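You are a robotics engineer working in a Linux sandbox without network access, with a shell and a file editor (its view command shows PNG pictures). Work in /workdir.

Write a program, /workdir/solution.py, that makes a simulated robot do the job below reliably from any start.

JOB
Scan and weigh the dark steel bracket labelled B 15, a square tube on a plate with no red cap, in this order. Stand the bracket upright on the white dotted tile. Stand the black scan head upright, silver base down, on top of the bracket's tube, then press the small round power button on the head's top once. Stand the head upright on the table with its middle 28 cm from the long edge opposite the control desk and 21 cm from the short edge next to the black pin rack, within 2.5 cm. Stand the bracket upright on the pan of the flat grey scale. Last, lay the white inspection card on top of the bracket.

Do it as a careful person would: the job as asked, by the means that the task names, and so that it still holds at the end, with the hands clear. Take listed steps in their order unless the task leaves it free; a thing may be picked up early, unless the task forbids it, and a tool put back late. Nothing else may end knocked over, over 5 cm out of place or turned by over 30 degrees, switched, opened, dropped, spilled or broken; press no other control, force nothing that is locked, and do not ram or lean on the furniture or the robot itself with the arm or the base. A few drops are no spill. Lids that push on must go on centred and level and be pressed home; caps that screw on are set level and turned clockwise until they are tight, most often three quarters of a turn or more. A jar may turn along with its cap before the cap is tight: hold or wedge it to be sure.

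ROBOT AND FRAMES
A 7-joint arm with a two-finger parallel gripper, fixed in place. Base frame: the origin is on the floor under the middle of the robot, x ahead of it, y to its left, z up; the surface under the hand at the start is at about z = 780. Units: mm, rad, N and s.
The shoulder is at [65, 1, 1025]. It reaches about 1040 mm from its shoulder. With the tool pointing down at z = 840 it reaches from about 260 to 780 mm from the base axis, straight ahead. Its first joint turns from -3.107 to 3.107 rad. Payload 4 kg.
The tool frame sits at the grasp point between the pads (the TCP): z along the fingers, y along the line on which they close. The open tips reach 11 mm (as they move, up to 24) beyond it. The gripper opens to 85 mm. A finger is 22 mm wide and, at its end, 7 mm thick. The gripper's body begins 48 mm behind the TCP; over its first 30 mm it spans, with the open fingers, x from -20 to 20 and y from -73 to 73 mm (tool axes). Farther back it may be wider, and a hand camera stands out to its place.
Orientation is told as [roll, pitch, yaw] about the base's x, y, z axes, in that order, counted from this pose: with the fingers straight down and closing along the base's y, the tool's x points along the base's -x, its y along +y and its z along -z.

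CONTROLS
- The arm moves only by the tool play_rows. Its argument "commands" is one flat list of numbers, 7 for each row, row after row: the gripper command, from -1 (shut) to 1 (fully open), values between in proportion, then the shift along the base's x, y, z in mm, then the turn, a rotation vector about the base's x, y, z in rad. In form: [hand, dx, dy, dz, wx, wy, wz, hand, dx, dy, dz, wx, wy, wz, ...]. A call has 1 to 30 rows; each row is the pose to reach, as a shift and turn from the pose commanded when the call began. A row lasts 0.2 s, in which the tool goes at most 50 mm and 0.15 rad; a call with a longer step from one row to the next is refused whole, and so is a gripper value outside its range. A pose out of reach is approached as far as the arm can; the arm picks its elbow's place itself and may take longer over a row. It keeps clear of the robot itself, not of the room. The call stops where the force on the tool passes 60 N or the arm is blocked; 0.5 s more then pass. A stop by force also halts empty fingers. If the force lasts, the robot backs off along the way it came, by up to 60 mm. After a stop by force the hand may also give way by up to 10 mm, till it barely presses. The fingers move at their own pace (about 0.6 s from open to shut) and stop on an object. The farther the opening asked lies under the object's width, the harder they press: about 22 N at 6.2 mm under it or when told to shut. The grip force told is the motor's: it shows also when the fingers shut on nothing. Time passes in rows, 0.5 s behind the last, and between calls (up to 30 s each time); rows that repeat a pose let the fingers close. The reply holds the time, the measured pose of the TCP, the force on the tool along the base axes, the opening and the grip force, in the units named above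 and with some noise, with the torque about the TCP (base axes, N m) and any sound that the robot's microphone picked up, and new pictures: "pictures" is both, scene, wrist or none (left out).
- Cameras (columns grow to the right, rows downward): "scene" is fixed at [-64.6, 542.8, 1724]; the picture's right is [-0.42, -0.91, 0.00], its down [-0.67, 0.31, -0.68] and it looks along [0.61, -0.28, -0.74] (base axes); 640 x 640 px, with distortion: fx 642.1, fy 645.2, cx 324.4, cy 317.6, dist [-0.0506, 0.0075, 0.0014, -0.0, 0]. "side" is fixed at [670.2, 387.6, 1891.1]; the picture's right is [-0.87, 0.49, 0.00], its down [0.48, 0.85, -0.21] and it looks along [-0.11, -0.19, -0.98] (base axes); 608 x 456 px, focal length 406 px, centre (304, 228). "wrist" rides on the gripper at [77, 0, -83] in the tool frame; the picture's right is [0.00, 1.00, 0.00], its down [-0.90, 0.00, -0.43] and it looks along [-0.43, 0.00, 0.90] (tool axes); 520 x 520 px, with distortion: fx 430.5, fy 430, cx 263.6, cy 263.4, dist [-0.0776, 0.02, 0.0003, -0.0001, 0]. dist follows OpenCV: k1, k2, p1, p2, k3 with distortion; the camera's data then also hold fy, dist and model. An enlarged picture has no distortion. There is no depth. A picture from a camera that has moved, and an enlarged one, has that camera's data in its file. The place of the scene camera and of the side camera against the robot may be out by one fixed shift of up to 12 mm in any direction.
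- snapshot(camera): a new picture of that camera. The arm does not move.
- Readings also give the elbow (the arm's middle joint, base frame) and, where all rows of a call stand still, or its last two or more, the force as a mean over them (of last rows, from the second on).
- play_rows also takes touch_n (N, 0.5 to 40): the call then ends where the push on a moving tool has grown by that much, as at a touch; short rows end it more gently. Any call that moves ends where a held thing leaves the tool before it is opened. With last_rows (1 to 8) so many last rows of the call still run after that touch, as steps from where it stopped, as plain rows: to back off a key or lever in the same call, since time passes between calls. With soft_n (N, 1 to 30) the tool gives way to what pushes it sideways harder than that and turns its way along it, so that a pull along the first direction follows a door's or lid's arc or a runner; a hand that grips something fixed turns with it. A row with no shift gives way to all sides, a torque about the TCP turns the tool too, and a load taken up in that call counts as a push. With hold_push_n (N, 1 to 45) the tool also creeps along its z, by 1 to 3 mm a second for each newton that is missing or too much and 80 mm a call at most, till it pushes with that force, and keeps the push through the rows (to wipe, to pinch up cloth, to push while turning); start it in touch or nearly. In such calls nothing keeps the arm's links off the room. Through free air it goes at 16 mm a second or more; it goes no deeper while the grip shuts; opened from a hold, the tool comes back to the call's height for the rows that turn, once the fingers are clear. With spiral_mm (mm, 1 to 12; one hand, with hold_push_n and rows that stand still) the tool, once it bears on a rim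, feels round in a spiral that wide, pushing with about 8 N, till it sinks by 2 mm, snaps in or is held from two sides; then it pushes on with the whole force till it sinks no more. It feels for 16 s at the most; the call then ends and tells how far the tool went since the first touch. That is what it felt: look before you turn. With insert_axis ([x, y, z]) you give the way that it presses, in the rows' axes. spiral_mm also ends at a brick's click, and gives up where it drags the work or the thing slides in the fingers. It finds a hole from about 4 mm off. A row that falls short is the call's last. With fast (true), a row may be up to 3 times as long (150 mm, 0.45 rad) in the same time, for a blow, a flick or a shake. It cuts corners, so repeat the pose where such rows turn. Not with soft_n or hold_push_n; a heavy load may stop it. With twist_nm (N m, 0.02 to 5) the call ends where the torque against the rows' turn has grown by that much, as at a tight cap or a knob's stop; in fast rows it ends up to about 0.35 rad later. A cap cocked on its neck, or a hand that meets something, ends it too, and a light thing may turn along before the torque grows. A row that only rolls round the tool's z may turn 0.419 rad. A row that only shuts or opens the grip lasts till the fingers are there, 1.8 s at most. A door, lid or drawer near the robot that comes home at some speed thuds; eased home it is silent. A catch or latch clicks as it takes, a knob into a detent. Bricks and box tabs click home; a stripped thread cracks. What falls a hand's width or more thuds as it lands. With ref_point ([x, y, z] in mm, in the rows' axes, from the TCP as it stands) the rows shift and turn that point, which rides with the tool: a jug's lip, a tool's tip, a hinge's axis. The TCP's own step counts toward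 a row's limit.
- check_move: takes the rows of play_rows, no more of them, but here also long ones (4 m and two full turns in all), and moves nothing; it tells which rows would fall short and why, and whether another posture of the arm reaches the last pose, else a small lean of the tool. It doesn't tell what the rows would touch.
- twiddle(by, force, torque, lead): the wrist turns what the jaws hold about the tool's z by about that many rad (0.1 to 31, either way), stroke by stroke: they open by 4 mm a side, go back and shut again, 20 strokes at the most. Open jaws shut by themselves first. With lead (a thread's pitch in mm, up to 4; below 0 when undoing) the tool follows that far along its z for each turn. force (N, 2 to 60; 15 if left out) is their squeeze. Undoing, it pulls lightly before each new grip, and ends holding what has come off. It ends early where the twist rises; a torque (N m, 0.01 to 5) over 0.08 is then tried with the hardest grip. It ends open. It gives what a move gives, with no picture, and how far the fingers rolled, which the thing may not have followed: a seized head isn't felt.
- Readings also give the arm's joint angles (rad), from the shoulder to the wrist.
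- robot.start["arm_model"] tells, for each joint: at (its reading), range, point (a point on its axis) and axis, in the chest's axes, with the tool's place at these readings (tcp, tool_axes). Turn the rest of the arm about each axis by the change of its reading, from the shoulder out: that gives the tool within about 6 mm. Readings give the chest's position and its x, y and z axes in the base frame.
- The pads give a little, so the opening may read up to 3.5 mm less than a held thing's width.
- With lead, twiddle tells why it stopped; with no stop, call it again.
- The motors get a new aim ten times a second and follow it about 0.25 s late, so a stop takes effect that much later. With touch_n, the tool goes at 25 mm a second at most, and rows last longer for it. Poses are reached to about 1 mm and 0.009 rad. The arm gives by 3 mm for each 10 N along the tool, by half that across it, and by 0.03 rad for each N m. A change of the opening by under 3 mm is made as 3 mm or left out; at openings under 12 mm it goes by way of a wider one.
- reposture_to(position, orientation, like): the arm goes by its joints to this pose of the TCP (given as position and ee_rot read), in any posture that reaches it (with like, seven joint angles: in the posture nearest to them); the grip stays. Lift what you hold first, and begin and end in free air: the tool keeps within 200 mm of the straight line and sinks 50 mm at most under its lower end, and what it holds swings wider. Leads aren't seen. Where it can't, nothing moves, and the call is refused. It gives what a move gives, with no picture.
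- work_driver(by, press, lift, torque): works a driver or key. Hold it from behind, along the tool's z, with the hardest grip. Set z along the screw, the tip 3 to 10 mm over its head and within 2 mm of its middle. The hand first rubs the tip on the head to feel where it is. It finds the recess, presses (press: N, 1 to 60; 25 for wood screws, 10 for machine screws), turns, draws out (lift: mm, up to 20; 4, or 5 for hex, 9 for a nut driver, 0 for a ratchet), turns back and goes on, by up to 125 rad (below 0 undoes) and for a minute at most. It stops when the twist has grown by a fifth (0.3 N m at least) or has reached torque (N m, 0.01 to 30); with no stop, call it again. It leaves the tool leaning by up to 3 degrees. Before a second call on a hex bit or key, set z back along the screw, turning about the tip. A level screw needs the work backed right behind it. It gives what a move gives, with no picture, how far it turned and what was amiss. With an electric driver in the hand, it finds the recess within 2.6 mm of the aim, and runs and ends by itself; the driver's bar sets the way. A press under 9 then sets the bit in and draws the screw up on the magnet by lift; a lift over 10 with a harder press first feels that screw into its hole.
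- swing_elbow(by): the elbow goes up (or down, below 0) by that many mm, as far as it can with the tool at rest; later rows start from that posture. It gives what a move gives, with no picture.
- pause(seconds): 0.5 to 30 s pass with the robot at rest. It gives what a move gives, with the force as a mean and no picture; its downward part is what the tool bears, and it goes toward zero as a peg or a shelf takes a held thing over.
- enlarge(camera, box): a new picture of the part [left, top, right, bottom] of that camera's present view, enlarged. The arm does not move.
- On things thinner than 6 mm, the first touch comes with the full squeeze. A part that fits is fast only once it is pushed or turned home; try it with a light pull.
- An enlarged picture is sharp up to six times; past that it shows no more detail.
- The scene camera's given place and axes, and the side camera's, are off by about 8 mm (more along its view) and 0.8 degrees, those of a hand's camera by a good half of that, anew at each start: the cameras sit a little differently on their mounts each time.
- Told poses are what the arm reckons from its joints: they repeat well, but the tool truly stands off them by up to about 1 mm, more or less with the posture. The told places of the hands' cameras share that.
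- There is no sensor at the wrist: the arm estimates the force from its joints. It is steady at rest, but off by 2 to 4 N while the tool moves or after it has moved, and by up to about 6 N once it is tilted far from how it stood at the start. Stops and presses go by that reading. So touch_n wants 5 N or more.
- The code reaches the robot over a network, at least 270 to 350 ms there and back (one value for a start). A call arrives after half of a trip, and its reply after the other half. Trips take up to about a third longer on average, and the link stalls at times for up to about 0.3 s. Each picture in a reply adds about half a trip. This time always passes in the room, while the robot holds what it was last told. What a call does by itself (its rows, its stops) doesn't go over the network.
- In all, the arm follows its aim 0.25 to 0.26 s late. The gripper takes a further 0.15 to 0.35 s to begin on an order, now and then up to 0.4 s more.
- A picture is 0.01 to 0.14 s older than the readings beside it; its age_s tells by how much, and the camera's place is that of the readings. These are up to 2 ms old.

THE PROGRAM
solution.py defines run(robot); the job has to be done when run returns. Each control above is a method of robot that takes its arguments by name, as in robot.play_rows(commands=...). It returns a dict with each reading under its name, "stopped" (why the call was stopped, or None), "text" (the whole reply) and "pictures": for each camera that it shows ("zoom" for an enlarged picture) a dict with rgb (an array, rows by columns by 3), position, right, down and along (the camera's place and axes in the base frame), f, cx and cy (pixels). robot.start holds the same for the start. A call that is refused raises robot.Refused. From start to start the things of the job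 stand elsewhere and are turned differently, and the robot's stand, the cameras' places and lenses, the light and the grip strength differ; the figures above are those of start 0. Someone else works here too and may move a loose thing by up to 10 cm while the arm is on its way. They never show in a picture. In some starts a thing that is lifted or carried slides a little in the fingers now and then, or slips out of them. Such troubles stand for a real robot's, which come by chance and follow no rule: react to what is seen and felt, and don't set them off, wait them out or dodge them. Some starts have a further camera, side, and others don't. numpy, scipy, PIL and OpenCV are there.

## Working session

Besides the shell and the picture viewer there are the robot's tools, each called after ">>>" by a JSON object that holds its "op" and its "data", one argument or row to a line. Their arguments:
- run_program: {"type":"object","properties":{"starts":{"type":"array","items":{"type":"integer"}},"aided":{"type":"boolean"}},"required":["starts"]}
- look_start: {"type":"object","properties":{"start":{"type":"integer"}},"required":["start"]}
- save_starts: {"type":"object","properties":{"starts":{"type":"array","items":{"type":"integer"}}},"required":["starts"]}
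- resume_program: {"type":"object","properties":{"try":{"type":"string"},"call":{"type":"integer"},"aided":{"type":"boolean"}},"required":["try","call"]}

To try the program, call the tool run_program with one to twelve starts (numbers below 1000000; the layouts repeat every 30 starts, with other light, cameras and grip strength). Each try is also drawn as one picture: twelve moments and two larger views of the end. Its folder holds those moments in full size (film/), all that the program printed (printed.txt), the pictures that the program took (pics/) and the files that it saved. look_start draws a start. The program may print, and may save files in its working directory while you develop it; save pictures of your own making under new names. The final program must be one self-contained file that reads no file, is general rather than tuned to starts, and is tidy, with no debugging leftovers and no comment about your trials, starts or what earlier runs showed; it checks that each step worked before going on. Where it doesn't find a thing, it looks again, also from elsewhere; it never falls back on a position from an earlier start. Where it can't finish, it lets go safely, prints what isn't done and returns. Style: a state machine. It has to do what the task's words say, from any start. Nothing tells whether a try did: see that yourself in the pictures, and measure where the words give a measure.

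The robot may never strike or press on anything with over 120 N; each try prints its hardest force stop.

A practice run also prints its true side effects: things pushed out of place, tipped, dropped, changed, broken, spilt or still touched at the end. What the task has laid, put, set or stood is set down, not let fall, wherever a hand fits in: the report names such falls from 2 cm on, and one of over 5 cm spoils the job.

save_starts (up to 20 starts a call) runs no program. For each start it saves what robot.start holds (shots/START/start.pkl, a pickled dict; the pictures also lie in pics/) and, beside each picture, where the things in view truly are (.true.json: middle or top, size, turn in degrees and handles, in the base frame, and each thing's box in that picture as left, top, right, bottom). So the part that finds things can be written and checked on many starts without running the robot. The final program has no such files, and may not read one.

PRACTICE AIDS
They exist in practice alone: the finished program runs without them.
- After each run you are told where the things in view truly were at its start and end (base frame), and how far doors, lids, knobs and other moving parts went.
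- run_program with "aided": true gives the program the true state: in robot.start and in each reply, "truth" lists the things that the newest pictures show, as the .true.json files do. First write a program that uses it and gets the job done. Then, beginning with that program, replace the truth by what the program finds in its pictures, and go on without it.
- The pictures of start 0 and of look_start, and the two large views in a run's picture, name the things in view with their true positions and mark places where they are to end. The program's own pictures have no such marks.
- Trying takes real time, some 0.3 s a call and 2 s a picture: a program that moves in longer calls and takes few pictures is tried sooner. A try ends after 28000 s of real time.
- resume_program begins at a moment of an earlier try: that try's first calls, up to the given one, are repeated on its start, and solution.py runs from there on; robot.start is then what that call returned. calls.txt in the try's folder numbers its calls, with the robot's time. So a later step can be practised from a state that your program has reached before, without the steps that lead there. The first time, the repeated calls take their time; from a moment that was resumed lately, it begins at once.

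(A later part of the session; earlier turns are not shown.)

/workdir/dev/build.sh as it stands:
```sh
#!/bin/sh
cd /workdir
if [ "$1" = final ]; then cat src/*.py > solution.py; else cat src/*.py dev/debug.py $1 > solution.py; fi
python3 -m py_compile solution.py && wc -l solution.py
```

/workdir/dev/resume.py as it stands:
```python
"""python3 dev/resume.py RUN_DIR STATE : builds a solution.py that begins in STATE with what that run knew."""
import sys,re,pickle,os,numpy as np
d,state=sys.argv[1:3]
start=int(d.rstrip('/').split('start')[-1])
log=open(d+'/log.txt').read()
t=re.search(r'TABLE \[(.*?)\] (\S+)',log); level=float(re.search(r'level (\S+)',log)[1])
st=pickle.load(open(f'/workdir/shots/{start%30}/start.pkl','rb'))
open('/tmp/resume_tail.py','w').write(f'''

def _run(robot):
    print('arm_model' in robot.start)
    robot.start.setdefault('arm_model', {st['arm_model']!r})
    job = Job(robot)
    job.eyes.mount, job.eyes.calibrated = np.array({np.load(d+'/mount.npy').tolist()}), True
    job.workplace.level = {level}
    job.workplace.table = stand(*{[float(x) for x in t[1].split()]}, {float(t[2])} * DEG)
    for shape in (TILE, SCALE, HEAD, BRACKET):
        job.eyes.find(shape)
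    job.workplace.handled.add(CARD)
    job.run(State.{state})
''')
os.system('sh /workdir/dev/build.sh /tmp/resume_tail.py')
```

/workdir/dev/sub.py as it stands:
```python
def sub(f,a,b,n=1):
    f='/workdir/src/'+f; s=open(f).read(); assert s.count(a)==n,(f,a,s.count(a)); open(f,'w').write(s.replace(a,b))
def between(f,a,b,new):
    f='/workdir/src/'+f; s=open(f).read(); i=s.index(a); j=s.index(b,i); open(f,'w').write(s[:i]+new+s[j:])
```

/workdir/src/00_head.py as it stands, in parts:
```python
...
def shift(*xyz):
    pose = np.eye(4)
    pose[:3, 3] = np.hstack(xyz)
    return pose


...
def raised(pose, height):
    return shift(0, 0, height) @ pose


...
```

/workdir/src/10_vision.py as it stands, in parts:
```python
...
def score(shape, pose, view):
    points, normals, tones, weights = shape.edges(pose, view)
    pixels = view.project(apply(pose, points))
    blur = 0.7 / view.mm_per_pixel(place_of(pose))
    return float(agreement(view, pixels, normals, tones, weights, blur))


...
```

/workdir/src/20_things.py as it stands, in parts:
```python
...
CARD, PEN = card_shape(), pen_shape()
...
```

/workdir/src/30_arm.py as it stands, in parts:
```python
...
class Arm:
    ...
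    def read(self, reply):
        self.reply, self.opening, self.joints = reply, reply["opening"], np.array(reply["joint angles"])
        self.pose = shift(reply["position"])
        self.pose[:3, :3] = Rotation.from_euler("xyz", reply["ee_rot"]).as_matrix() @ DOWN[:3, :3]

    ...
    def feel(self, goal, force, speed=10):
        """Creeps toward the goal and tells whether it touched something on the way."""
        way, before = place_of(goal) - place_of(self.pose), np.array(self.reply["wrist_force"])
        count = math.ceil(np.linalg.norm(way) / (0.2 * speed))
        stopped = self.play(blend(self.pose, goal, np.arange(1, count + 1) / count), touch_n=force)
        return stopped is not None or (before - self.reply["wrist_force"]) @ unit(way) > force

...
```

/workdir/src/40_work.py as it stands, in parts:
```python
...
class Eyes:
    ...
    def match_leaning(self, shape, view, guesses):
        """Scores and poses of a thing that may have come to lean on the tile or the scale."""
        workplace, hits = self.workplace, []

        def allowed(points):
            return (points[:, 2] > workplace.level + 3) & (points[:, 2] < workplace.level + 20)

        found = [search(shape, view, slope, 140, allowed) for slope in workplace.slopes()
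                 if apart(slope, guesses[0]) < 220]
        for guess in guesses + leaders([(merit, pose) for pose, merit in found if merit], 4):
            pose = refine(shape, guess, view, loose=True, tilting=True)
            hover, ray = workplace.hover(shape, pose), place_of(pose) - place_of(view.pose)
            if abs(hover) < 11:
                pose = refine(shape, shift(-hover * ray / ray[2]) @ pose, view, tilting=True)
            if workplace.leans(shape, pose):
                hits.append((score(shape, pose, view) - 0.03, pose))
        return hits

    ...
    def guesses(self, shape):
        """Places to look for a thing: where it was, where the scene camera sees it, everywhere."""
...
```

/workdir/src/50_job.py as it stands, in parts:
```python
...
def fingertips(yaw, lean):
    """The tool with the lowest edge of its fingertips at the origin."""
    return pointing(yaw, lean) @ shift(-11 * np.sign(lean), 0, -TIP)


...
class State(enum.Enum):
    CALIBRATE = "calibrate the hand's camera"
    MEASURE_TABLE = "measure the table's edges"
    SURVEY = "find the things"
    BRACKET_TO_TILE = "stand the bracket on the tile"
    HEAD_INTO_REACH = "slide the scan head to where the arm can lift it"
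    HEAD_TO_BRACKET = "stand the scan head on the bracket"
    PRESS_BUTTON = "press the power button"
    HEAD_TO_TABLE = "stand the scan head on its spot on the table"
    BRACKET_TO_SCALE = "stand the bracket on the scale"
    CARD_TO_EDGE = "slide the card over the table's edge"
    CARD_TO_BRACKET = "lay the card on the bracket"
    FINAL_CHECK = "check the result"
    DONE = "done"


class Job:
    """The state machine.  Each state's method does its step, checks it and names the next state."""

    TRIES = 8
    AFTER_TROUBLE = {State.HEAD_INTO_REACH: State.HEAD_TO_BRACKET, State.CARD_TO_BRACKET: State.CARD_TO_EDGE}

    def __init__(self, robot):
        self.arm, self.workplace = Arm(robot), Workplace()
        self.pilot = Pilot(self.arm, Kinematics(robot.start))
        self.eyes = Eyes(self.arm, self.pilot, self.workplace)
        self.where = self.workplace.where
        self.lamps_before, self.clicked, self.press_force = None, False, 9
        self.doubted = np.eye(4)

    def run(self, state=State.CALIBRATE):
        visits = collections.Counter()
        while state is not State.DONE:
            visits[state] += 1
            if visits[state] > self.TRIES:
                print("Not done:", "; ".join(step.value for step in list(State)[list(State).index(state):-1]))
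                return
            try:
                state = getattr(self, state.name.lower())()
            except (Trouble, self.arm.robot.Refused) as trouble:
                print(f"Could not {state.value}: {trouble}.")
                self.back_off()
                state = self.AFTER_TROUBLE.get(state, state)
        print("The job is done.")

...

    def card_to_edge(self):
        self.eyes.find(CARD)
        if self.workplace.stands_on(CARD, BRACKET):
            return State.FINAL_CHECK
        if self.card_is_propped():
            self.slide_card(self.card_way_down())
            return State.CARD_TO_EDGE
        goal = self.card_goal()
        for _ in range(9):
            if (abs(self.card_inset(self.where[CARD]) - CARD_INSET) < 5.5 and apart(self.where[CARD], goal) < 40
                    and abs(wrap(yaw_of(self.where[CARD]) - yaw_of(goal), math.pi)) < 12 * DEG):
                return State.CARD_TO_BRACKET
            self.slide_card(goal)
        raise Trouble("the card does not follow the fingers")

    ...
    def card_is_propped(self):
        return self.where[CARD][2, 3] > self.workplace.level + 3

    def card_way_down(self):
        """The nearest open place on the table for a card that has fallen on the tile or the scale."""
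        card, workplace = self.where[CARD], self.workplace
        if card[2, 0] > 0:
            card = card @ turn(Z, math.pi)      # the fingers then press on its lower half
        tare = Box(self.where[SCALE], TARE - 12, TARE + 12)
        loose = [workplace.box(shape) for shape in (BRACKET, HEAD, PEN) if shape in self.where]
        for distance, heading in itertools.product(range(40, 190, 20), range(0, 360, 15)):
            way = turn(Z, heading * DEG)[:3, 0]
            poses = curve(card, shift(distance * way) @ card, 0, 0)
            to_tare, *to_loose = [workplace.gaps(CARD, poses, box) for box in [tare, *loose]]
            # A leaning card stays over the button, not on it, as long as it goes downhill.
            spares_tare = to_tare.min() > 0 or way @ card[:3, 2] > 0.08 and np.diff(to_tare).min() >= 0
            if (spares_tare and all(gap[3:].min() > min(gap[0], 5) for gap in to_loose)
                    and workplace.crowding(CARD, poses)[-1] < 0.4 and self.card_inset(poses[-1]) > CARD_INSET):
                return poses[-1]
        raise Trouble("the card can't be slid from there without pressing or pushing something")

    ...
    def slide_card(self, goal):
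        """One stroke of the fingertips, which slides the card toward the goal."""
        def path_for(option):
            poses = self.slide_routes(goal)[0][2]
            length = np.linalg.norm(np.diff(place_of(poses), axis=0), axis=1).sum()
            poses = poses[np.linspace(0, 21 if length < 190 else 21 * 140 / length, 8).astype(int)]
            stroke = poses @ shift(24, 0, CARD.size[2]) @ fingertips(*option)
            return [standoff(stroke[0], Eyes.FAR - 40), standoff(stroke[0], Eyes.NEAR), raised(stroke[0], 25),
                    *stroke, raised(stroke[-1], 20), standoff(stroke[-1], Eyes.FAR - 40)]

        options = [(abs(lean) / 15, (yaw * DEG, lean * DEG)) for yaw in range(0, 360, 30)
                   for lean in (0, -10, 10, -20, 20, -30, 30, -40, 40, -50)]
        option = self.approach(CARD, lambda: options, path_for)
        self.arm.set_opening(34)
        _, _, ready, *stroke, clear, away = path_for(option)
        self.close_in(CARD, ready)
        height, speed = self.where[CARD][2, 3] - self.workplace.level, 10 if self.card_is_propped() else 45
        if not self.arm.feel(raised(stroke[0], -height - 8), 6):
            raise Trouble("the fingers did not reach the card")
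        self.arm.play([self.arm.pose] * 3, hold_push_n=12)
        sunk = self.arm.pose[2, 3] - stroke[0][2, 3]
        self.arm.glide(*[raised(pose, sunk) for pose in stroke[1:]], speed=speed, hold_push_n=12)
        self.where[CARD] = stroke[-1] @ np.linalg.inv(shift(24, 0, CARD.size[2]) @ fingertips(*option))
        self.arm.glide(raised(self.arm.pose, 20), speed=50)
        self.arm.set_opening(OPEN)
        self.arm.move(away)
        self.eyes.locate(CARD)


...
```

```bash
cd /workdir; grep -n "hold_push\|DROPPED\|CARD ROUND\|STATE" runs/023_start126/log.txt runs/023_start149/log.txt runs/022_start13*/log.txt | cut -d: -f1,3- | sed 's/T\[[^]]*\]//; s/q [-0-9. ]*//' | cut -c6-200 | grep -A14 "DROPPED card" | head -90
```

```text
023_start126/log.txt:DROPPED card
023_start126/log.txt:CARD ROUND
023_start126/log.txt:STATE card_to_edge cpu 68
023_start126/log.txt:   . 262 692s play 3 {'hold_push_n': 12} p[563.6, 419.4, 823.1] F[-1.3, -2.1, 10.8]  op 34.9 1.4 
023_start126/log.txt:   . 263 698s play 26 {'hold_push_n': 12} p[519.7, 417.6, 820.7] F[3.8, -2.6, 9.7]  op 34.0 1.2 [card (505.0, 429.0, 792.0, 150.0, 9)]
023_start126/log.txt:   . 264 704s play 26 {'hold_push_n': 12} p[469.1, 418.8, 812.8] F[5.4, -0.8, 10.8]  op 34.3 2.4 [card (498.0, 429.0, 791.0, 151.0, 9)]
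023_start126/log.txt:   . 265 705s play 3 {'hold_push_n': 12} p[467.6, 419.1, 812.7] F[4.7, -1.3, 12.4]  op 34.3 1.6 
023_start126/log.txt:STATE card_to_edge cpu 78
023_start126/log.txt:   . 283 753s play 3 {'hold_push_n': 12} p[517.1, 419.2, 819.9] F[-2.5, -1.2, 10.1]  op 32.0 4.1 
023_start126/log.txt:   . 284 759s play 24 {'hold_push_n': 12} p[483.8, 427.2, 813.4] F[2.0, -0.7, 11.0]  op 35.5 2.4 [card (487.0, 431.0, 790.0, 151.0, 9)]
023_start126/log.txt:STATE card_to_edge cpu 86
023_start126/log.txt:STATE card_to_edge cpu 95
023_start126/log.txt:   . 321 851s play 3 {'hold_push_n': 12} p[504.4, 421.5, 817.1] F[-2.3, -1.8, 10.4]  op 35.2 2.2 
023_start126/log.txt:   . 322 857s play 24 {'hold_push_n': 12} p[480.5, 445.8, 804.8] F[2.1, -2.7, 12.2]  op 35.2 1.3 [card (466.0, 446.0, 781.0, 153.0, 0)]
023_start126/log.txt:STATE card_to_edge cpu 101
--
023_start126/log.txt:DROPPED card
023_start126/log.txt:CARD ROUND
023_start126/log.txt:STATE card_to_edge cpu 108
023_start149/log.txt:STATE calibrate cpu 0
023_start149/log.txt:STATE measure_table cpu 3
023_start149/log.txt:STATE survey cpu 3
023_start149/log.txt:STATE bracket_to_tile cpu 12
023_start149/log.txt:DROPPED bracket
023_start149/log.txt:STATE bracket_to_tile cpu 14
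023_start149/log.txt:STATE head_to_bracket cpu 28
023_start149/log.txt:DROPPED scan head
023_start149/log.txt:STATE head_to_bracket cpu 33
023_start149/log.txt:STATE head_to_table cpu 39
023_start149/log.txt:DROPPED scan head
023_start149/log.txt:STATE head_to_table cpu 42
--
023_start149/log.txt:DROPPED card
023_start149/log.txt:CARD ROUND
023_start149/log.txt:STATE card_to_edge cpu 70
023_start149/log.txt:   . 262 683s play 3 {'hold_push_n': 12} p[417.3, 417.8, 818.4] F[0.3, -3.6, 10.6]  op 34.7 2.0 
023_start149/log.txt:   . 263 689s play 24 {'hold_push_n': 12} p[391.9, 444.3, 804.5] F[2.9, -5.6, 11.7]  op 34.7 2.2 [card (375.0, 441.0, 781.0, 170.0, 0)]
023_start149/log.txt:STATE card_to_edge cpu 76
023_start149/log.txt:   . 279 726s play 3 {'hold_push_n': 12} p[396.9, 437.5, 804.5] F[-0.6, -5.1, 11.5]  op 34.4 1.0 
023_start149/log.txt:   . 280 730s play 18 {'hold_push_n': 12} p[337.7, 545.9, 804.2] F[2.2, -7.4, 12.6]  op 35.3 2.6 [card (321.0, 538.0, 781.0, 178.0, 0)]
023_start149/log.txt:   . 293 758s play 3 {'hold_push_n': 12} p[343.2, 538.0, 804.6] F[0.5, -4.9, 11.5]  op 34.4 1.1 
023_start149/log.txt:   . 294 763s play 20 {'hold_push_n': 12} p[277.6, 658.6, 804.3] F[2.9, -5.5, 12.2]  op 34.7 2.9 [card (259.0, 646.0, 781.0, -169.0, 0)]
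023_start149/log.txt:   . 307 790s play 3 {'hold_push_n': 12} p[283.8, 652.9, 806.8] F[-1.7, -6.0, 8.8]  op 33.9 0.7 
023_start149/log.txt:   . 308 795s play 20 {'hold_push_n': 12} p[218.0, 775.3, 806.6] F[2.1, -6.6, 12.0]  op 34.4 1.8 [card (206.0, 756.0, 781.0, -156.0, 0)]
023_start149/log.txt:   . 321 820s play 3 {'hold_push_n': 12} p[227.9, 768.6, 806.6] F[-0.3, -5.2, 7.9]  op 34.7 0.0 [card (205.0, 758.0, 781.0, -156.0, 0)]
023_start149/log.txt:   . 322 823s play 6 {'hold_push_n': 12} p[215.7, 776.0, 806.5] F[1.2, -3.8, 12.0]  op 33.9 0.5 [card (193.0, 765.0, 781.0, -155.0, 0)]
023_start149/log.txt:STATE card_to_bracket cpu 83
023_start149/log.txt:DROPPED card
023_start149/log.txt:CARD ROUND
023_start149/log.txt:STATE card_to_edge cpu 87
022_start130/log.txt:STATE calibrate cpu 0
022_start130/log.txt:STATE measure_table cpu 3
022_start130/log.txt:STATE survey cpu 3
022_start130/log.txt:STATE bracket_to_tile cpu 11
022_start130/log.txt:DROPPED bracket
022_start130/log.txt:STATE bracket_to_tile cpu 13
022_start130/log.txt:STATE bracket_to_tile cpu 20
022_start130/log.txt:STATE bracket_to_tile cpu 35
022_start130/log.txt:STATE bracket_to_scale cpu 47
022_start130/log.txt:DROPPED bracket
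022_start130/log.txt:STATE bracket_to_scale cpu 49
022_start130/log.txt:STATE bracket_to_scale cpu 59
```

```bash
cd /workdir; cat > /tmp/e.py <<'EOF'
exec(open('/workdir/dev/sub.py').read())
sub('50_job.py','''        height, speed = self.where[CARD][2, 3] - self.workplace.level, 10 if self.card_is_propped() else 45
        if not self.arm.feel(raised(stroke[0], -height - 8), 6):''','''        if not self.arm.feel(raised(stroke[0], self.workplace.level - self.where[CARD][2, 3] - 8), 6):''')
sub('50_job.py','speed=speed, hold_push_n=12)','speed=45, hold_push_n=12)')
sub('40_work.py','''                hits.append((score(shape, pose, view) - 0.03, pose))''','''                hits.append((score(shape, pose, view) - (0.0 if guess is guesses[0] else 0.03), pose))''')
EOF
python3 /tmp/e.py; python3 dev/resume.py runs/023_start139 CARD_TO_EDGE
```

```text
1558 solution.py
```

>>> {"op": "resume_program", "data": {
  "try": "023_start139",
  "call": 271,
  "aided": true
}}

```text
start 139: the program ran to its end; ended at 1105 s after 174 calls; force stops 0; side effects: none; picture: runs/025_start139/film.png
truly, at the start (base frame, mm): welded bracket middle [354.0, 35.0, 815.0], turned -2.0 degrees; calibration tile middle [270.0, 284.0, 788.0], turned 56.0 degrees; black scan head middle [611.0, 180.0, 868.0], turned -90.0 degrees; scan head power button middle [630.0, 132.0, 923.0], slid to -0.0 (shut 0.0, open 2.0); welding table top top [665.0, 390.0, 780.0], turned 180.0 degrees; parts scale pan top [700.0, 378.0, 798.0], turned 180.0 degrees; index card middle [544.0, 598.0, 781.0], turned 137.0 degrees; pack catch lever middle [611.0, 191.0, 964.0], turned to 0.0 degrees (shut 0.0, open 90.0)
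truly, at the end (base frame, mm): welded bracket middle [707.0, 379.0, 833.0], turned -2.0 degrees; calibration tile middle [270.0, 284.0, 788.0], turned 56.0 degrees; black scan head middle [503.0, -69.0, 868.0], turned -115.0 degrees; scan head power button middle [499.0, -121.0, 923.0], slid to -0.0 (shut 0.0, open 2.0); welding table top top [665.0, 390.0, 780.0], turned 180.0 degrees; parts scale pan top [700.0, 378.0, 798.0], turned 180.0 degrees; index card middle [547.0, 499.0, 781.0], turned 180.0 degrees; parts scale tare button middle [645.0, 482.0, 799.0], slid to -0.0 (shut 0.0, open 2.0); parts scale middle [700.0, 396.0, 789.0], turned 180.0 degrees; marker pen middle [730.0, 716.0, 789.0], turned 180.0 degrees
truly, parts that move: scan head power button slides from 0 (shut) to 2 (open) mm: -0 at the start, -0 to -0 on the way, -0 at the end; pack catch lever turns from 0 (shut) to 90 (open) degrees: 0 at the start, 0 to 0 on the way, 0 at the end; parts scale tare button slides from 0 (shut) to 2 (open) mm: -0 at the start, -0 to -0 on the way, -0 at the end; near clamp arm turns from 0 (shut) to 55 (open) degrees: -0.3 at the start, -0.3 to -0.3 on the way, -0.3 at the end; emergency stop button slides from 0 (shut) to 8 (open) mm: 0 at the start, 0 to 0 on the way, 0 at the end; reset button slides from 0 (shut) to 4 (open) mm: -0 at the start, -0 to -0 on the way, -0 at the end; far clamp lever turns from 0 (shut) to 90 (open) degrees: 0 at the start, 0 to 0 on the way, 0 at the end; near clamp lever turns from 0 (shut) to 90 (open) degrees: 0 at the start, 0 to 0 on the way, 0 at the end
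Not done:
```

```bash
cd /workdir; d=$(ls -d runs/* | tail -1); echo $d; grep "hold_push\|STATE\|Could\|SIGHT card" $d/log.txt | sed 's/T\[[^]]*\]//; s/q [-0-9. ]*//' | cut -c1-200 | head -70
```

```text
runs/025_start139
STATE card_to_edge cpu 15
  SIGHT card 700 0.78  [585.9 447.1 779.6] err [  3.9 -10.9   1.6] -1.3
  SIGHT card 270 0.65 MISSED [582.  459.4 793.4] err [-0.   1.4 15.4] -0.1
  SIGHT card 700 0.78  [586.  447.1 779.6] err [  4.  -10.9   1.6] -1.3
  SIGHT card 270 0.70  [584.  457.4 793.6] err [ 2.  -0.6 15.6] -0.4
  SIGHT card 130 0.93  [581.1 457.6 791.9] err [-0.9 -0.4 13.9] 0.0
  SIGHT card 130 0.95  [580.9 458.1 792.9] err [-1.1  0.1 14.9] -0.1
   . 46 788s play 3 {'hold_push_n': 12} p[558.8, 461.4, 814.6] F[0.1, -0.5, 8.9]  op 35.7 1.7 
   . 47 791s play 11 {'hold_push_n': 12} p[510.0, 487.5, 805.6] F[1.6, -3.3, 8.9]  op 35.1 1.4 [card (580.0, 459.0, 792.0, 176.0, 12)]
  SIGHT card 130 0.92  [578.5 459.7 792.1] err [-1.5 -0.3 14.1] -0.3
STATE card_to_edge cpu 22
  SIGHT card 270 0.72  [579.1 461.2 792.7] err [-0.9  1.2 14.7] -0.4
  SIGHT card 130 0.93  [578.1 459.6 791.8] err [-1.9 -0.4 13.8] -0.4
  SIGHT card 130 0.95  [578.3 460.1 792.2] err [-1.7  0.1 14.2] -0.3
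   . 62 827s play 3 {'hold_push_n': 12} p[556.9, 462.8, 814.2] F[0.3, -1.0, 9.5]  op 35.1 1.9 
   . 63 830s play 11 {'hold_push_n': 12} p[515.1, 503.2, 805.8] F[1.8, -3.7, 9.1]  op 35.1 1.9 [card (577.0, 462.0, 793.0, 177.0, 11)]
  SIGHT card 130 0.90  [574.6 463.1 792.1] err [-1.4  0.1 14.1] 0.4
STATE card_to_edge cpu 27
  SIGHT card 270 0.73  [576.  464.3 792.5] err [ 0.   1.3 14.5] 0.4
  SIGHT card 130 0.96  [577.2 461.2 792.1] err [ 1.2 -1.8 14.1] 0.4
  SIGHT card 130 0.97  [576.3 461.7 792.3] err [ 0.3 -1.3 14.3] 0.5
   . 79 870s play 3 {'hold_push_n': 12} p[553.2, 463.7, 814.0] F[-1.5, -2.3, 9.6]  op 35.1 1.5 
   . 80 873s play 11 {'hold_push_n': 12} p[512.7, 506.4, 806.4] F[1.7, -3.9, 10.6]  op 35.7 3.2 [card (573.0, 467.0, 791.0, 178.0, 11)]
  SIGHT card 130 0.93  [573.6 466.3 791.3] err [ 0.6 -1.7 13.3] -0.0
STATE card_to_edge cpu 32
  SIGHT card 270 0.74  [572.8 469.6 791.1] err [-0.2  1.6 13.1] 0.0
  SIGHT card 130 0.96  [572.8 466.5 791.5] err [-0.2 -1.5 13.5] 0.1
  SIGHT card 130 0.95  [572.4 467.  791.9] err [-0.6 -1.  13.9] 0.1
   . 97 916s play 3 {'hold_push_n': 12} p[548.9, 468.2, 812.3] F[-1.8, -1.9, 10.7]  op 33.9 1.5 
   . 98 919s play 9 {'hold_push_n': 12} p[513.9, 479.9, 806.3] F[2.5, -2.3, 8.6]  op 33.9 0.4 [card (570.0, 469.0, 791.0, 178.0, 10)]
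  SIGHT card 130 0.93  [569.3 468.2 791.3] err [ 0.3 -1.8 13.3] -0.5
STATE card_to_edge cpu 37
  SIGHT card 270 0.73  [568.9 471.1 791.7] err [-0.1  1.1 13.7] -0.6
  SIGHT card 130 0.96  [569.3 468.2 790.7] err [ 0.3 -1.8 12.7] -0.5
  SIGHT card 130 0.95  [569.  468.4 791. ] err [ 0.  -1.6 13. ] -0.5
   . 115 961s play 3 {'hold_push_n': 12} p[545.7, 470.4, 812.1] F[-1.4, -2.7, 11.5]  op 33.6 0.9 
   . 116 964s play 9 {'hold_push_n': 12} p[513.8, 490.2, 806.8] F[2.1, -4.3, 10.0]  op 33.9 1.2 [card (565.0, 472.0, 790.0, 179.0, 10)]
  SIGHT card 130 0.93  [564.9 471.  790.7] err [-0.1 -2.  12.7] -0.0
STATE card_to_edge cpu 41
  SIGHT card 270 0.74  [564.4 474.  790.9] err [-0.6  1.  12.9] -0.3
  SIGHT card 130 0.95  [565.  471.  790.6] err [-0.  -2.  12.6] -0.1
  SIGHT card 130 0.95  [564.5 471.4 790.7] err [-0.5 -1.6 12.7] -0.1
   . 133 1006s play 3 {'hold_push_n': 12} p[541.0, 473.2, 811.6] F[-2.6, -2.2, 10.5]  op 33.6 0.6 
   . 134 1008s play 9 {'hold_push_n': 12} p[516.2, 499.7, 806.9] F[2.0, -5.2, 10.6]  op 34.5 2.6 [card (563.0, 476.0, 790.0, 179.0, 10)]
  SIGHT card 130 0.93  [562.8 474.3 790.5] err [-0.2 -1.7 12.5] 0.1
STATE card_to_edge cpu 44
  SIGHT card 270 0.76  [562.5 477.5 790.9] err [-0.5  1.5 12.9] 0.1
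  SIGHT card 130 0.95  [562.9 474.1 790.2] err [-0.1 -1.9 12.2] 0.0
  SIGHT card 130 0.95  [562.3 474.9 790.5] err [-0.7 -1.1 12.5] 0.2
   . 151 1051s play 3 {'hold_push_n': 12} p[538.4, 476.8, 811.1] F[-3.6, -3.4, 12.3]  op 34.5 1.6 
   . 152 1053s play 9 {'hold_push_n': 12} p[515.3, 502.7, 807.8] F[2.2, -4.5, 9.7]  op 34.5 2.2 [card (557.0, 483.0, 789.0, 180.0, 9)]
  SIGHT card 130 0.92  [556.4 481.8 789.5] err [-0.6 -1.2 11.5] -0.4
STATE card_to_edge cpu 48
  SIGHT card 270 0.79  [556.5 484.9 789.8] err [-0.5  1.9 11.8] -0.3
  SIGHT card 130 0.95  [556.8 481.8 789.4] err [-0.2 -1.2 11.4] -0.4
  SIGHT card 130 0.94  [556.2 482.4 789.7] err [-0.8 -0.6 11.7] -0.4
   . 169 1095s play 3 {'hold_push_n': 12} p[532.6, 482.6, 810.7] F[-3.4, -3.3, 10.2]  op 34.8 1.1 
   . 170 1097s play 9 {'hold_push_n': 12} p[513.8, 518.5, 804.5] F[-0.5, -3.5, 9.1]  op 34.5 1.5 [card (549.0, 497.0, 781.0, 180.0, 0)]
  SIGHT card 130 0.96  [547.6 497.3 779.6] err [ 0.6 -1.7 -0.4] -0.1
```

```bash
cd /workdir; cat > /tmp/e.py <<'EOF'
exec(open('/workdir/dev/sub.py').read())
sub('50_job.py','''        """One stroke of the fingertips, which slides the card toward the goal."""
''','''        """One stroke of the fingertips, which slides the card toward the goal."""
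        touch = shift(46 if self.card_is_propped() else 24, 0, CARD.size[2])

''')
sub('50_job.py','shift(24, 0, CARD.size[2]) @ fingertips(*option)','touch @ fingertips(*option)',2)
EOF
python3 /tmp/e.py; python3 dev/resume.py runs/023_start139 CARD_TO_EDGE
```

```text
1560 solution.py
```

>>> {"op": "resume_program", "data": {
  "try": "023_start139",
  "call": 271,
  "aided": true
}}

```text
start 139: the program ran to its end; ended at 1111 s after 174 calls; force stops 0; side effects: none; picture: runs/026_start139/film.png
truly, at the start (base frame, mm): welded bracket middle [354.0, 35.0, 815.0], turned -2.0 degrees; calibration tile middle [270.0, 284.0, 788.0], turned 56.0 degrees; black scan head middle [611.0, 180.0, 868.0], turned -90.0 degrees; scan head power button middle [630.0, 132.0, 923.0], slid to -0.0 (shut 0.0, open 2.0); welding table top top [665.0, 390.0, 780.0], turned 180.0 degrees; parts scale pan top [700.0, 378.0, 798.0], turned 180.0 degrees; index card middle [544.0, 598.0, 781.0], turned 137.0 degrees; pack catch lever middle [611.0, 191.0, 964.0], turned to 0.0 degrees (shut 0.0, open 90.0)
truly, at the end (base frame, mm): welded bracket middle [707.0, 379.0, 833.0], turned -2.0 degrees; calibration tile middle [270.0, 284.0, 788.0], turned 56.0 degrees; black scan head middle [503.0, -69.0, 868.0], turned -115.0 degrees; scan head power button middle [499.0, -121.0, 923.0], slid to -0.0 (shut 0.0, open 2.0); welding table top top [665.0, 390.0, 780.0], turned 180.0 degrees; parts scale pan top [700.0, 378.0, 798.0], turned 180.0 degrees; index card middle [579.0, 466.0, 792.0], turned 177.0 degrees; parts scale tare button middle [645.0, 482.0, 799.0], slid to -0.0 (shut 0.0, open 2.0); parts scale middle [700.0, 396.0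, 789.0], turned 180.0 degrees; marker pen middle [730.0, 716.0, 789.0], turned 180.0 degrees
truly, parts that move: scan head power button slides from 0 (shut) to 2 (open) mm: -0 at the start, -0 to -0 on the way, -0 at the end; pack catch lever turns from 0 (shut) to 90 (open) degrees: 0 at the start, 0 to 0 on the way, 0 at the end; parts scale tare button slides from 0 (shut) to 2 (open) mm: -0 at the start, -0 to -0 on the way, -0 at the end; emergency stop button slides from 0 (shut) to 8 (open) mm: 0 at the start, 0 to 0 on the way, 0 at the end; reset button slides from 0 (shut) to 4 (open) mm: -0 at the start, -0 to -0 on the way, -0 at the end; far clamp lever turns from 0 (shut) to 90 (open) degrees: 0 at the start, 0 to 0 on the way, 0 at the end; near clamp lever turns from 0 (shut) to 90 (open) degrees: 0 at the start, 0 to 0 on the way, 0 at the end; hatch down button slides from 0 (shut) to 4 (open) mm: -0 at the start, -0 to -0 on the way, -0 at the end
Not done:
```

```bash
cd /workdir; d=$(ls -d runs/* | tail -1); echo $d; grep "hold_push\|STATE\|Could\|The job" $d/log.txt | sed 's/T\[[^]]*\]//; s/q [-0-9. ]*//' | cut -c1-200 | head -50
```

```text
runs/026_start139
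STATE card_to_edge cpu 15
   . 46 784s play 3 {'hold_push_n': 12} p[540.5, 462.8, 810.2] F[-0.4, -0.7, 9.0]  op 35.7 1.2 
   . 47 787s play 11 {'hold_push_n': 12} p[490.5, 487.9, 802.7] F[4.8, -5.8, 9.3]  op 35.1 2.1 
STATE card_to_edge cpu 20
   . 62 825s play 3 {'hold_push_n': 12} p[538.9, 464.0, 810.4] F[0.2, -0.9, 9.8]  op 35.1 1.5 
   . 63 828s play 12 {'hold_push_n': 12} p[486.7, 489.9, 802.5] F[4.4, -6.2, 10.9]  op 35.1 1.7 
STATE card_to_edge cpu 24
   . 79 869s play 3 {'hold_push_n': 12} p[537.6, 462.3, 809.8] F[0.2, -0.4, 8.4]  op 35.1 1.6 
   . 80 872s play 12 {'hold_push_n': 12} p[482.1, 493.5, 802.6] F[-2.1, -5.1, 12.4]  op 35.7 2.0 
STATE card_to_edge cpu 28
   . 97 916s play 3 {'hold_push_n': 12} p[534.1, 464.0, 809.3] F[-2.8, -2.8, 12.1]  op 26.1 3.9 
   . 98 919s play 11 {'hold_push_n': 12} p[488.4, 493.5, 802.9] F[6.5, -2.7, 10.9]  op 33.6 1.2 
STATE card_to_edge cpu 33
   . 115 962s play 3 {'hold_push_n': 12} p[533.5, 464.4, 808.3] F[-3.1, -4.6, 10.5]  op 34.5 1.7 
   . 116 965s play 11 {'hold_push_n': 12} p[488.1, 495.0, 802.7] F[5.7, -3.4, 11.7]  op 34.5 1.6 
STATE card_to_edge cpu 38
   . 133 1009s play 3 {'hold_push_n': 12} p[532.6, 467.3, 808.5] F[-3.9, -4.4, 11.7]  op 35.1 3.7 
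   . 134 1011s play 11 {'hold_push_n': 12} p[512.3, 488.9, 804.2] F[-0.2, -1.1, 0.2]  op 33.6 0.1 ['stopped in row 7: the held thing left the tool; the commanded pose is '] 
STATE card_to_edge cpu 42
   . 151 1053s play 3 {'hold_push_n': 12} p[533.6, 464.6, 808.4] F[-3.0, -3.1, 10.7]  op 35.1 2.1 
   . 152 1056s play 11 {'hold_push_n': 12} p[488.1, 494.8, 802.9] F[5.1, -3.9, 10.2]  op 33.9 2.2 
STATE card_to_edge cpu 47
   . 169 1100s play 3 {'hold_push_n': 12} p[533.3, 465.8, 808.3] F[-3.2, -3.7, 10.2]  op 33.6 1.4 
   . 170 1103s play 11 {'hold_push_n': 12} p[488.9, 495.2, 802.8] F[6.4, -3.8, 11.4]  op 33.9 1.5 
```

```bash
cd /workdir; cat > /tmp/e.py <<'EOF'
exec(open('/workdir/dev/sub.py').read())
sub('50_job.py','''        touch = shift(46 if self.card_is_propped() else 24, 0, CARD.size[2])
''','''        # A leaning card follows best when it is pressed just below the edge that props it up.
        height = self.where[CARD][2, 3] - self.workplace.level
        touch = shift(np.clip(4 * (height - 12), -10, 24) if self.card_is_propped() else 24, 0, CARD.size[2])
''')
sub('50_job.py','raised(stroke[0], self.workplace.level - self.where[CARD][2, 3] - 8)','raised(stroke[0], -height - 8)')
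sub('50_job.py','''      # the fingers then press on its lower half''','''      # its x then runs downhill''')
EOF
python3 /tmp/e.py; python3 dev/resume.py runs/023_start139 CARD_TO_EDGE
```

```text
1562 solution.py
```

>>> {"op": "resume_program", "data": {
  "try": "023_start139",
  "call": 271,
  "aided": true
}}

```text
start 139: the program ran to its end; ended at 1058 s after 149 calls; force stops 0; side effects: none; picture: runs/027_start139/film.png
truly, at the start (base frame, mm): welded bracket middle [354.0, 35.0, 815.0], turned -2.0 degrees; calibration tile middle [270.0, 284.0, 788.0], turned 56.0 degrees; black scan head middle [611.0, 180.0, 868.0], turned -90.0 degrees; scan head power button middle [630.0, 132.0, 923.0], slid to -0.0 (shut 0.0, open 2.0); welding table top top [665.0, 390.0, 780.0], turned 180.0 degrees; parts scale pan top [700.0, 378.0, 798.0], turned 180.0 degrees; index card middle [544.0, 598.0, 781.0], turned 137.0 degrees; pack catch lever middle [611.0, 191.0, 964.0], turned to 0.0 degrees (shut 0.0, open 90.0)
truly, at the end (base frame, mm): welded bracket middle [707.0, 379.0, 833.0], turned -2.0 degrees; calibration tile middle [270.0, 284.0, 788.0], turned 56.0 degrees; black scan head middle [503.0, -69.0, 868.0], turned -115.0 degrees; scan head power button middle [499.0, -121.0, 923.0], slid to -0.0 (shut 0.0, open 2.0); welding table top top [665.0, 390.0, 780.0], turned 180.0 degrees; parts scale pan top [700.0, 378.0, 798.0], turned 180.0 degrees; index card middle [700.0, 376.0, 869.0], turned 175.0 degrees; pack catch lever middle [507.0, -59.0, 964.0], turned to 0.0 degrees (shut 0.0, open 90.0); battery pack middle [519.0, -34.0, 939.0], turned -115.0 degrees; large go gauge pin middle [805.0, -30.0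, 817.0], turned 180.0 degrees; large no-go gauge pin middle [805.0, -84.0, 817.0], turned -160.0 degrees; medium go gauge pin middle [805.0, -137.0, 817.0], turned -140.0 degrees
truly, parts that move: scan head power button slides from 0 (shut) to 2 (open) mm: -0 at the start, -0 to -0 on the way, -0 at the end; pack catch lever turns from 0 (shut) to 90 (open) degrees: 0 at the start, 0 to 0 on the way, 0 at the end; parts scale tare button slides from 0 (shut) to 2 (open) mm: -0 at the start, -0 to -0 on the way, -0 at the end; near clamp arm turns from 0 (shut) to 55 (open) degrees: -0.3 at the start, -0.3 to -0.3 on the way, -0.3 at the end; emergency stop button slides from 0 (shut) to 8 (open) mm: 0 at the start, 0 to 0 on the way, 0 at the end; reset button slides from 0 (shut) to 4 (open) mm: -0 at the start, -0 to -0 on the way, -0 at the end; far clamp lever turns from 0 (shut) to 90 (open) degrees: 0 at the start, 0 to 0 on the way, 0 at the end; near clamp lever turns from 0 (shut) to 90 (open) degrees: 0 at the start, 0 to 0 on the way, 0 at the end
The job is done.
```

```bash
cd /workdir; d=$(ls -d runs/* | tail -1); echo $d; grep "hold_push\|STATE\|Could\|The job" $d/log.txt | sed 's/T\[[^]]*\]//; s/q [-0-9. ]*//' | cut -c1-200 | head -50
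```

```text
runs/027_start139
STATE card_to_edge cpu 17
   . 42 783s play 3 {'hold_push_n': 12} p[574.2, 460.7, 817.3] F[-1.1, -0.5, 9.1]  op 35.7 1.6 
   . 43 786s play 11 {'hold_push_n': 12} p[525.0, 485.4, 809.2] F[1.5, -2.9, 9.2]  op 35.1 1.2 [card (575.0, 462.0, 792.0, 177.0, 11)]
STATE card_to_edge cpu 27
   . 58 824s play 3 {'hold_push_n': 12} p[571.9, 464.3, 817.6] F[-0.1, 0.1, 9.4]  op 35.1 1.1 
   . 59 826s play 11 {'hold_push_n': 12} p[531.8, 503.6, 809.3] F[3.3, -3.9, 8.7]  op 36.0 1.9 [card (565.0, 470.0, 791.0, 179.0, 10)]
STATE card_to_edge cpu 33
   . 74 864s play 3 {'hold_push_n': 12} p[568.1, 472.6, 817.1] F[0.4, -2.0, 9.1]  op 35.1 1.3 
   . 75 866s play 9 {'hold_push_n': 12} p[532.2, 490.4, 804.7] F[0.1, -4.4, 9.5]  op 34.8 1.7 [card (546.0, 484.0, 781.0, -179.0, 0)]
STATE card_to_edge cpu 38
   . 91 907s play 3 {'hold_push_n': 12} p[567.7, 484.0, 804.7] F[-1.5, -2.3, 9.7]  op 33.6 0.0 
   . 92 912s play 19 {'hold_push_n': 12} p[455.3, 548.2, 805.0] F[2.7, -2.3, 11.7]  op 34.5 1.6 [card (436.0, 544.0, 781.0, -173.0, 0)]
   . 106 944s play 3 {'hold_push_n': 12} p[455.5, 548.8, 804.6] F[-2.2, -1.7, 10.9]  op 34.5 0.6 
   . 107 949s play 20 {'hold_push_n': 12} p[339.5, 616.2, 804.6] F[2.6, -3.3, 12.0]  op 34.5 2.5 [card (328.0, 601.0, 781.0, -162.0, 0)]
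   . 120 975s play 3 {'hold_push_n': 12} p[348.4, 610.1, 804.8] F[-0.9, -2.6, 10.9]  op 34.8 0.9 
   . 121 979s play 15 {'hold_push_n': 12} p[267.0, 657.5, 804.9] F[2.6, -3.3, 11.9]  op 33.9 2.9 [card (248.0, 645.0, 781.0, -155.0, 0)]
STATE card_to_bracket cpu 48
STATE final_check cpu 52
The job is done.
```

```bash
cd /workdir; cat > /tmp/e.py <<'EOF'
exec(open('/workdir/dev/sub.py').read())
sub('50_job.py','''    CARD_TO_EDGE = "slide''','''    CARD_TO_TABLE = "slide the fallen card down onto the table"
    CARD_TO_EDGE = "slide''')
sub('50_job.py','''    AFTER_TROUBLE = {State.HEAD_INTO_REACH: State.HEAD_TO_BRACKET, State.CARD_TO_BRACKET: State.CARD_TO_EDGE}
''','''    STEPS = (State.BRACKET_TO_TILE, State.HEAD_TO_BRACKET, State.PRESS_BUTTON, State.HEAD_TO_TABLE,
             State.BRACKET_TO_SCALE, State.CARD_TO_BRACKET, State.FINAL_CHECK)
    AFTER_TROUBLE = {State.HEAD_INTO_REACH: State.HEAD_TO_BRACKET, State.CARD_TO_TABLE: State.CARD_TO_EDGE,
                     State.CARD_TO_BRACKET: State.CARD_TO_EDGE}
''')
sub('50_job.py','''                print("Not done:", "; ".join(step.value for step in list(State)[list(State).index(state):-1]))
''','''                ahead = list(State)[list(State).index(state):]
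                print(f"Not done: {'; '.join(step.value for step in ahead if step in self.STEPS)}.")
''')
sub('50_job.py','''    def card_to_edge(self):
''','''    def card_to_table(self):
        self.slide_card(self.card_way_down())
        return State.CARD_TO_TABLE if self.card_is_propped() else State.CARD_TO_EDGE

    def card_to_edge(self):
''')
sub('50_job.py','''            self.slide_card(self.card_way_down())
            return State.CARD_TO_EDGE
''','''            return State.CARD_TO_TABLE
''')
EOF
python3 /tmp/e.py; python3 dev/resume.py runs/023_start149 CARD_TO_EDGE
```

```text
1570 solution.py
```

>>> {"op": "resume_program", "data": {
  "try": "023_start149",
  "call": 349,
  "aided": true
}}

```text
start 149: the program ran to its end; ended at 1425 s after 199 calls; force stops 0; side effects: none; picture: runs/028_start149/film.png
truly, at the start (base frame, mm): welded bracket middle [293.0, -30.0, 815.0], turned 119.0 degrees; calibration tile middle [263.0, 337.0, 788.0], turned 14.0 degrees; black scan head middle [612.0, 39.0, 868.0], turned -90.0 degrees; scan head power button middle [631.0, -9.0, 923.0], slid to -0.0 (shut 0.0, open 2.0); welding table top top [615.0, 390.0, 780.0], turned 180.0 degrees; parts scale pan top [534.0, 312.0, 798.0], turned 180.0 degrees; index card middle [440.0, 568.0, 781.0], turned -175.0 degrees; pack catch lever middle [612.0, 50.0, 964.0], turned to 0.0 degrees (shut 0.0, open 90.0); battery pack middle [612.0, 77.0, 939.0], turned -90.0 degrees
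truly, at the end (base frame, mm): welded bracket middle [530.0, 321.0, 833.0], turned 124.0 degrees; calibration tile middle [263.0, 337.0, 788.0], turned 14.0 degrees; black scan head middle [453.0, -68.0, 868.0], turned -115.0 degrees; scan head power button middle [450.0, -120.0, 923.0], slid to -0.0 (shut 0.0, open 2.0); welding table top top [615.0, 390.0, 780.0], turned 180.0 degrees; parts scale pan top [534.0, 312.0, 798.0], turned 180.0 degrees; index card middle [533.0, 314.0, 869.0], turned 144.0 degrees; pack catch lever middle [458.0, -58.0, 964.0], turned to 0.0 degrees (shut 0.0, open 90.0); battery pack middle [469.0, -33.0, 939.0], turned -115.0 degrees; large go gauge pin middle [755.0, -30.0, 817.0], turned 180.0 degrees; large no-go gauge pin middle [755.0, -84.0, 817.0], turned -160.0 degrees; medium go gauge pin middle [755.0, -137.0, 817.0], turned -140.0 degrees; small go gauge pin middle [755.0, -190.0, 817.0], turned -120.0 degrees
truly, parts that move: scan head power button slides from 0 (shut) to 2 (open) mm: -0 at the start, -0 to -0 on the way, -0 at the end; pack catch lever turns from 0 (shut) to 90 (open) degrees: 0 at the start, 0 to 0 on the way, 0 at the end; parts scale tare button slides from 0 (shut) to 2 (open) mm: -0 at the start, -0 to -0 on the way, -0 at the end; near clamp arm turns from 0 (shut) to 55 (open) degrees: -0.3 at the start, -0.3 to -0.3 on the way, -0.3 at the end; emergency stop button slides from 0 (shut) to 8 (open) mm: 0 at the start, 0 to 0 on the way, 0 at the end; reset button slides from 0 (shut) to 4 (open) mm: -0 at the start, -0 to -0 on the way, -0 at the end; hatch down button slides from 0 (shut) to 4 (open) mm: -0 at the start, -0 to -0 on the way, -0 at the end; far clamp lever turns from 0 (shut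) to 90 (open) degrees: 0 at the start, 0 to 0 on the way, 0 at the end
The job is done.
```

```bash
cd /workdir; d=$(ls -d runs/* | tail -1); echo $d; grep "hold_push\|STATE\|Could\|The job" $d/log.txt | sed 's/T\[[^]]*\]//; s/q [-0-9. ]*//' | cut -c1-200 | head -50;  python3 dev/resume.py runs/023_start141 CARD_TO_EDGE
```

```text
runs/028_start149
STATE card_to_edge cpu 24
STATE card_to_table cpu 28
   . 41 1010s play 3 {'hold_push_n': 12} p[419.8, 411.9, 818.7] F[2.1, -4.5, 9.1]  op 35.6 2.0 
   . 42 1014s play 16 {'hold_push_n': 12} p[348.3, 481.0, 802.1] F[1.6, -8.1, 12.8]  op 34.7 1.2 [card (431.0, 410.0, 795.0, 151.0, 12)]
STATE card_to_table cpu 37
   . 55 1051s play 3 {'hold_push_n': 12} p[416.0, 419.0, 817.5] F[-0.2, -3.8, 11.4]  op 35.6 3.1 
   . 56 1053s play 13 {'hold_push_n': 12} p[397.0, 435.3, 812.6] F[-0.4, -4.0, -0.6]  op 31.1 0.1 ['stopped in row 6: the held thing left the tool; the commanded pose is ']  [card (428.0, 412.0, 796.0
STATE card_to_table cpu 46
   . 69 1088s play 3 {'hold_push_n': 12} p[414.3, 421.9, 817.4] F[-0.2, -5.7, 11.5]  op 32.8 1.7 
   . 70 1091s play 13 {'hold_push_n': 12} p[360.1, 472.0, 802.4] F[5.8, -8.7, 11.5]  op 34.7 1.7 [card (423.0, 418.0, 794.0, 153.0, 11)]
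STATE card_to_table cpu 55
   . 83 1126s play 3 {'hold_push_n': 12} p[415.6, 422.9, 818.4] F[-0.6, -3.3, 9.3]  op 32.5 1.7 
   . 84 1129s play 13 {'hold_push_n': 12} p[376.9, 487.7, 804.8] F[-1.6, -6.1, 8.6]  op 34.4 1.9 [card (417.0, 428.0, 793.0, 152.0, 12)]
STATE card_to_table cpu 63
   . 97 1161s play 3 {'hold_push_n': 12} p[411.9, 431.2, 816.7] F[-1.6, -6.6, 12.0]  op 35.3 2.3 
   . 98 1164s play 11 {'hold_push_n': 12} p[370.4, 472.5, 806.9] F[3.0, -4.8, 9.4]  op 34.7 1.1 [card (410.0, 435.0, 791.0, 153.0, 11)]
STATE card_to_table cpu 70
   . 111 1198s play 3 {'hold_push_n': 12} p[406.6, 438.0, 816.1] F[-1.2, -5.1, 11.1]  op 34.4 0.4 
   . 112 1201s play 11 {'hold_push_n': 12} p[377.0, 486.6, 807.7] F[1.5, -8.4, 11.7]  op 34.7 2.2 [card (404.0, 446.0, 790.0, 152.0, 10)]
STATE card_to_table cpu 78
   . 125 1233s play 3 {'hold_push_n': 12} p[407.2, 444.6, 816.3] F[0.6, -5.6, 10.3]  op 33.9 0.7 
   . 126 1236s play 9 {'hold_push_n': 12} p[380.0, 470.9, 804.5] F[2.6, -5.7, 11.5]  op 34.4 1.7 [card (394.0, 458.0, 781.0, 152.0, 0)]
STATE card_to_edge cpu 83
   . 141 1273s play 3 {'hold_push_n': 12} p[413.4, 447.6, 804.5] F[-1.4, -7.6, 12.2]  op 34.7 2.1 
   . 142 1278s play 20 {'hold_push_n': 12} p[331.8, 556.2, 804.4] F[3.9, -8.7, 12.8]  op 34.7 2.0 [card (312.0, 558.0, 781.0, 170.0, 0)]
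   . 155 1306s play 3 {'hold_push_n': 12} p[339.5, 553.0, 806.0] F[-2.7, -6.4, 11.2]  op 34.4 1.8 
   . 156 1312s play 26 {'hold_push_n': 12} p[222.6, 710.4, 805.8] F[0.9, -7.8, 11.8]  op 34.4 2.1 [card (198.0, 695.0, 781.0, -157.0, 0)]
   . 157 1313s play 1 {'hold_push_n': 12} p[222.4, 710.6, 805.8] F[0.8, -7.5, 11.5]  op 34.4 1.6 
   . 170 1339s play 3 {'hold_push_n': 12} p[224.9, 707.8, 806.0] F[0.8, -4.9, 9.1]  op 33.9 0.6 [card (197.0, 697.0, 781.0, -157.0, 0)]
   . 171 1341s play 6 {'hold_push_n': 12} p[221.7, 711.5, 805.9] F[3.0, -6.4, 13.1]  op 34.7 2.3 [card (194.0, 700.0, 781.0, -156.0, 0)]
STATE card_to_bracket cpu 92
STATE final_check cpu 97
The job is done.
1570 solution.py
```

>>> {"op": "resume_program", "data": {
  "try": "023_start141",
  "call": 317,
  "aided": true
}}

```text
start 141: the program ran to its end; ended at 1408 s after 176 calls; force stops 0; side effects: none; picture: runs/029_start141/film.png
truly, at the start (base frame, mm): welded bracket middle [432.0, -99.0, 815.0], turned -63.0 degrees; calibration tile middle [439.0, 190.0, 788.0], turned 108.0 degrees; black scan head middle [586.0, 5.0, 868.0], turned -90.0 degrees; scan head power button middle [605.0, -43.0, 923.0], slid to -0.0 (shut 0.0, open 2.0); welding table top top [615.0, 390.0, 780.0], turned 180.0 degrees; parts scale pan top [650.0, 224.0, 798.0], turned 180.0 degrees; index card middle [457.0, 472.0, 781.0], turned -158.0 degrees; pack catch lever middle [586.0, 16.0, 964.0], turned to 0.0 degrees (shut 0.0, open 90.0); battery pack middle [586.0, 43.0, 939.0], turned -90.0 degrees; parts scale middle [650.0, 242.0, 789.0], turned 180.0 degrees; parts scale tare button middle [595.0, 328.0, 799.0], slid to -0.0 (shut 0.0, open 2.0); large go gauge pin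 middle [755.0, -30.0, 817.0], turned 180.0 degrees; large no-go gauge pin middle [755.0, -84.0, 817.0], turned -160.0 degrees
truly, at the end (base frame, mm): welded bracket middle [652.0, 221.0, 833.0], turned -66.0 degrees; calibration tile middle [438.0, 189.0, 788.0], turned 107.0 degrees; black scan head middle [452.0, -68.0, 868.0], turned -92.0 degrees; scan head power button middle [470.0, -117.0, 923.0], slid to -0.0 (shut 0.0, open 2.0); welding table top top [615.0, 390.0, 780.0], turned 180.0 degrees; parts scale pan top [650.0, 224.0, 798.0], turned 180.0 degrees; index card middle [648.0, 231.0, 869.0], turned 154.0 degrees; pack catch lever middle [453.0, -57.0, 964.0], turned to 0.0 degrees (shut 0.0, open 90.0); battery pack middle [453.0, -30.0, 939.0], turned -92.0 degrees; medium go gauge pin middle [755.0, -137.0, 817.0], turned -140.0 degrees; large no-go gauge pin middle [755.0, -84.0, 817.0], turned -160.0 degrees; small go gauge pin middle [755.0, -190.0, 817.0], turned -120.0 degrees; large go gauge pin middle [755.0, -30.0, 817.0], turned 180.0 degrees
truly, parts that move: scan head power button slides from 0 (shut) to 2 (open) mm: -0 at the start, -0 to -0 on the way, -0 at the end; pack catch lever turns from 0 (shut) to 90 (open) degrees: 0 at the start, 0 to 0 on the way, 0 at the end; parts scale tare button slides from 0 (shut) to 2 (open) mm: -0 at the start, -0 to -0 on the way, -0 at the end; emergency stop button slides from 0 (shut) to 8 (open) mm: 0 at the start, 0 to 0 on the way, 0 at the end; near clamp arm turns from 0 (shut) to 55 (open) degrees: -0.3 at the start, -0.3 to -0.3 on the way, -0.3 at the end; far clamp lever turns from 0 (shut) to 90 (open) degrees: 0 at the start, 0 to 0 on the way, 0 at the end; reset button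 slides from 0 (shut) to 4 (open) mm: -0 at the start, -0 to -0 on the way, -0 at the end; hatch down button slides from 0 (shut) to 4 (open) mm: -0 at the start, -0 to -0 on the way, -0 at the end
The job is done.
```

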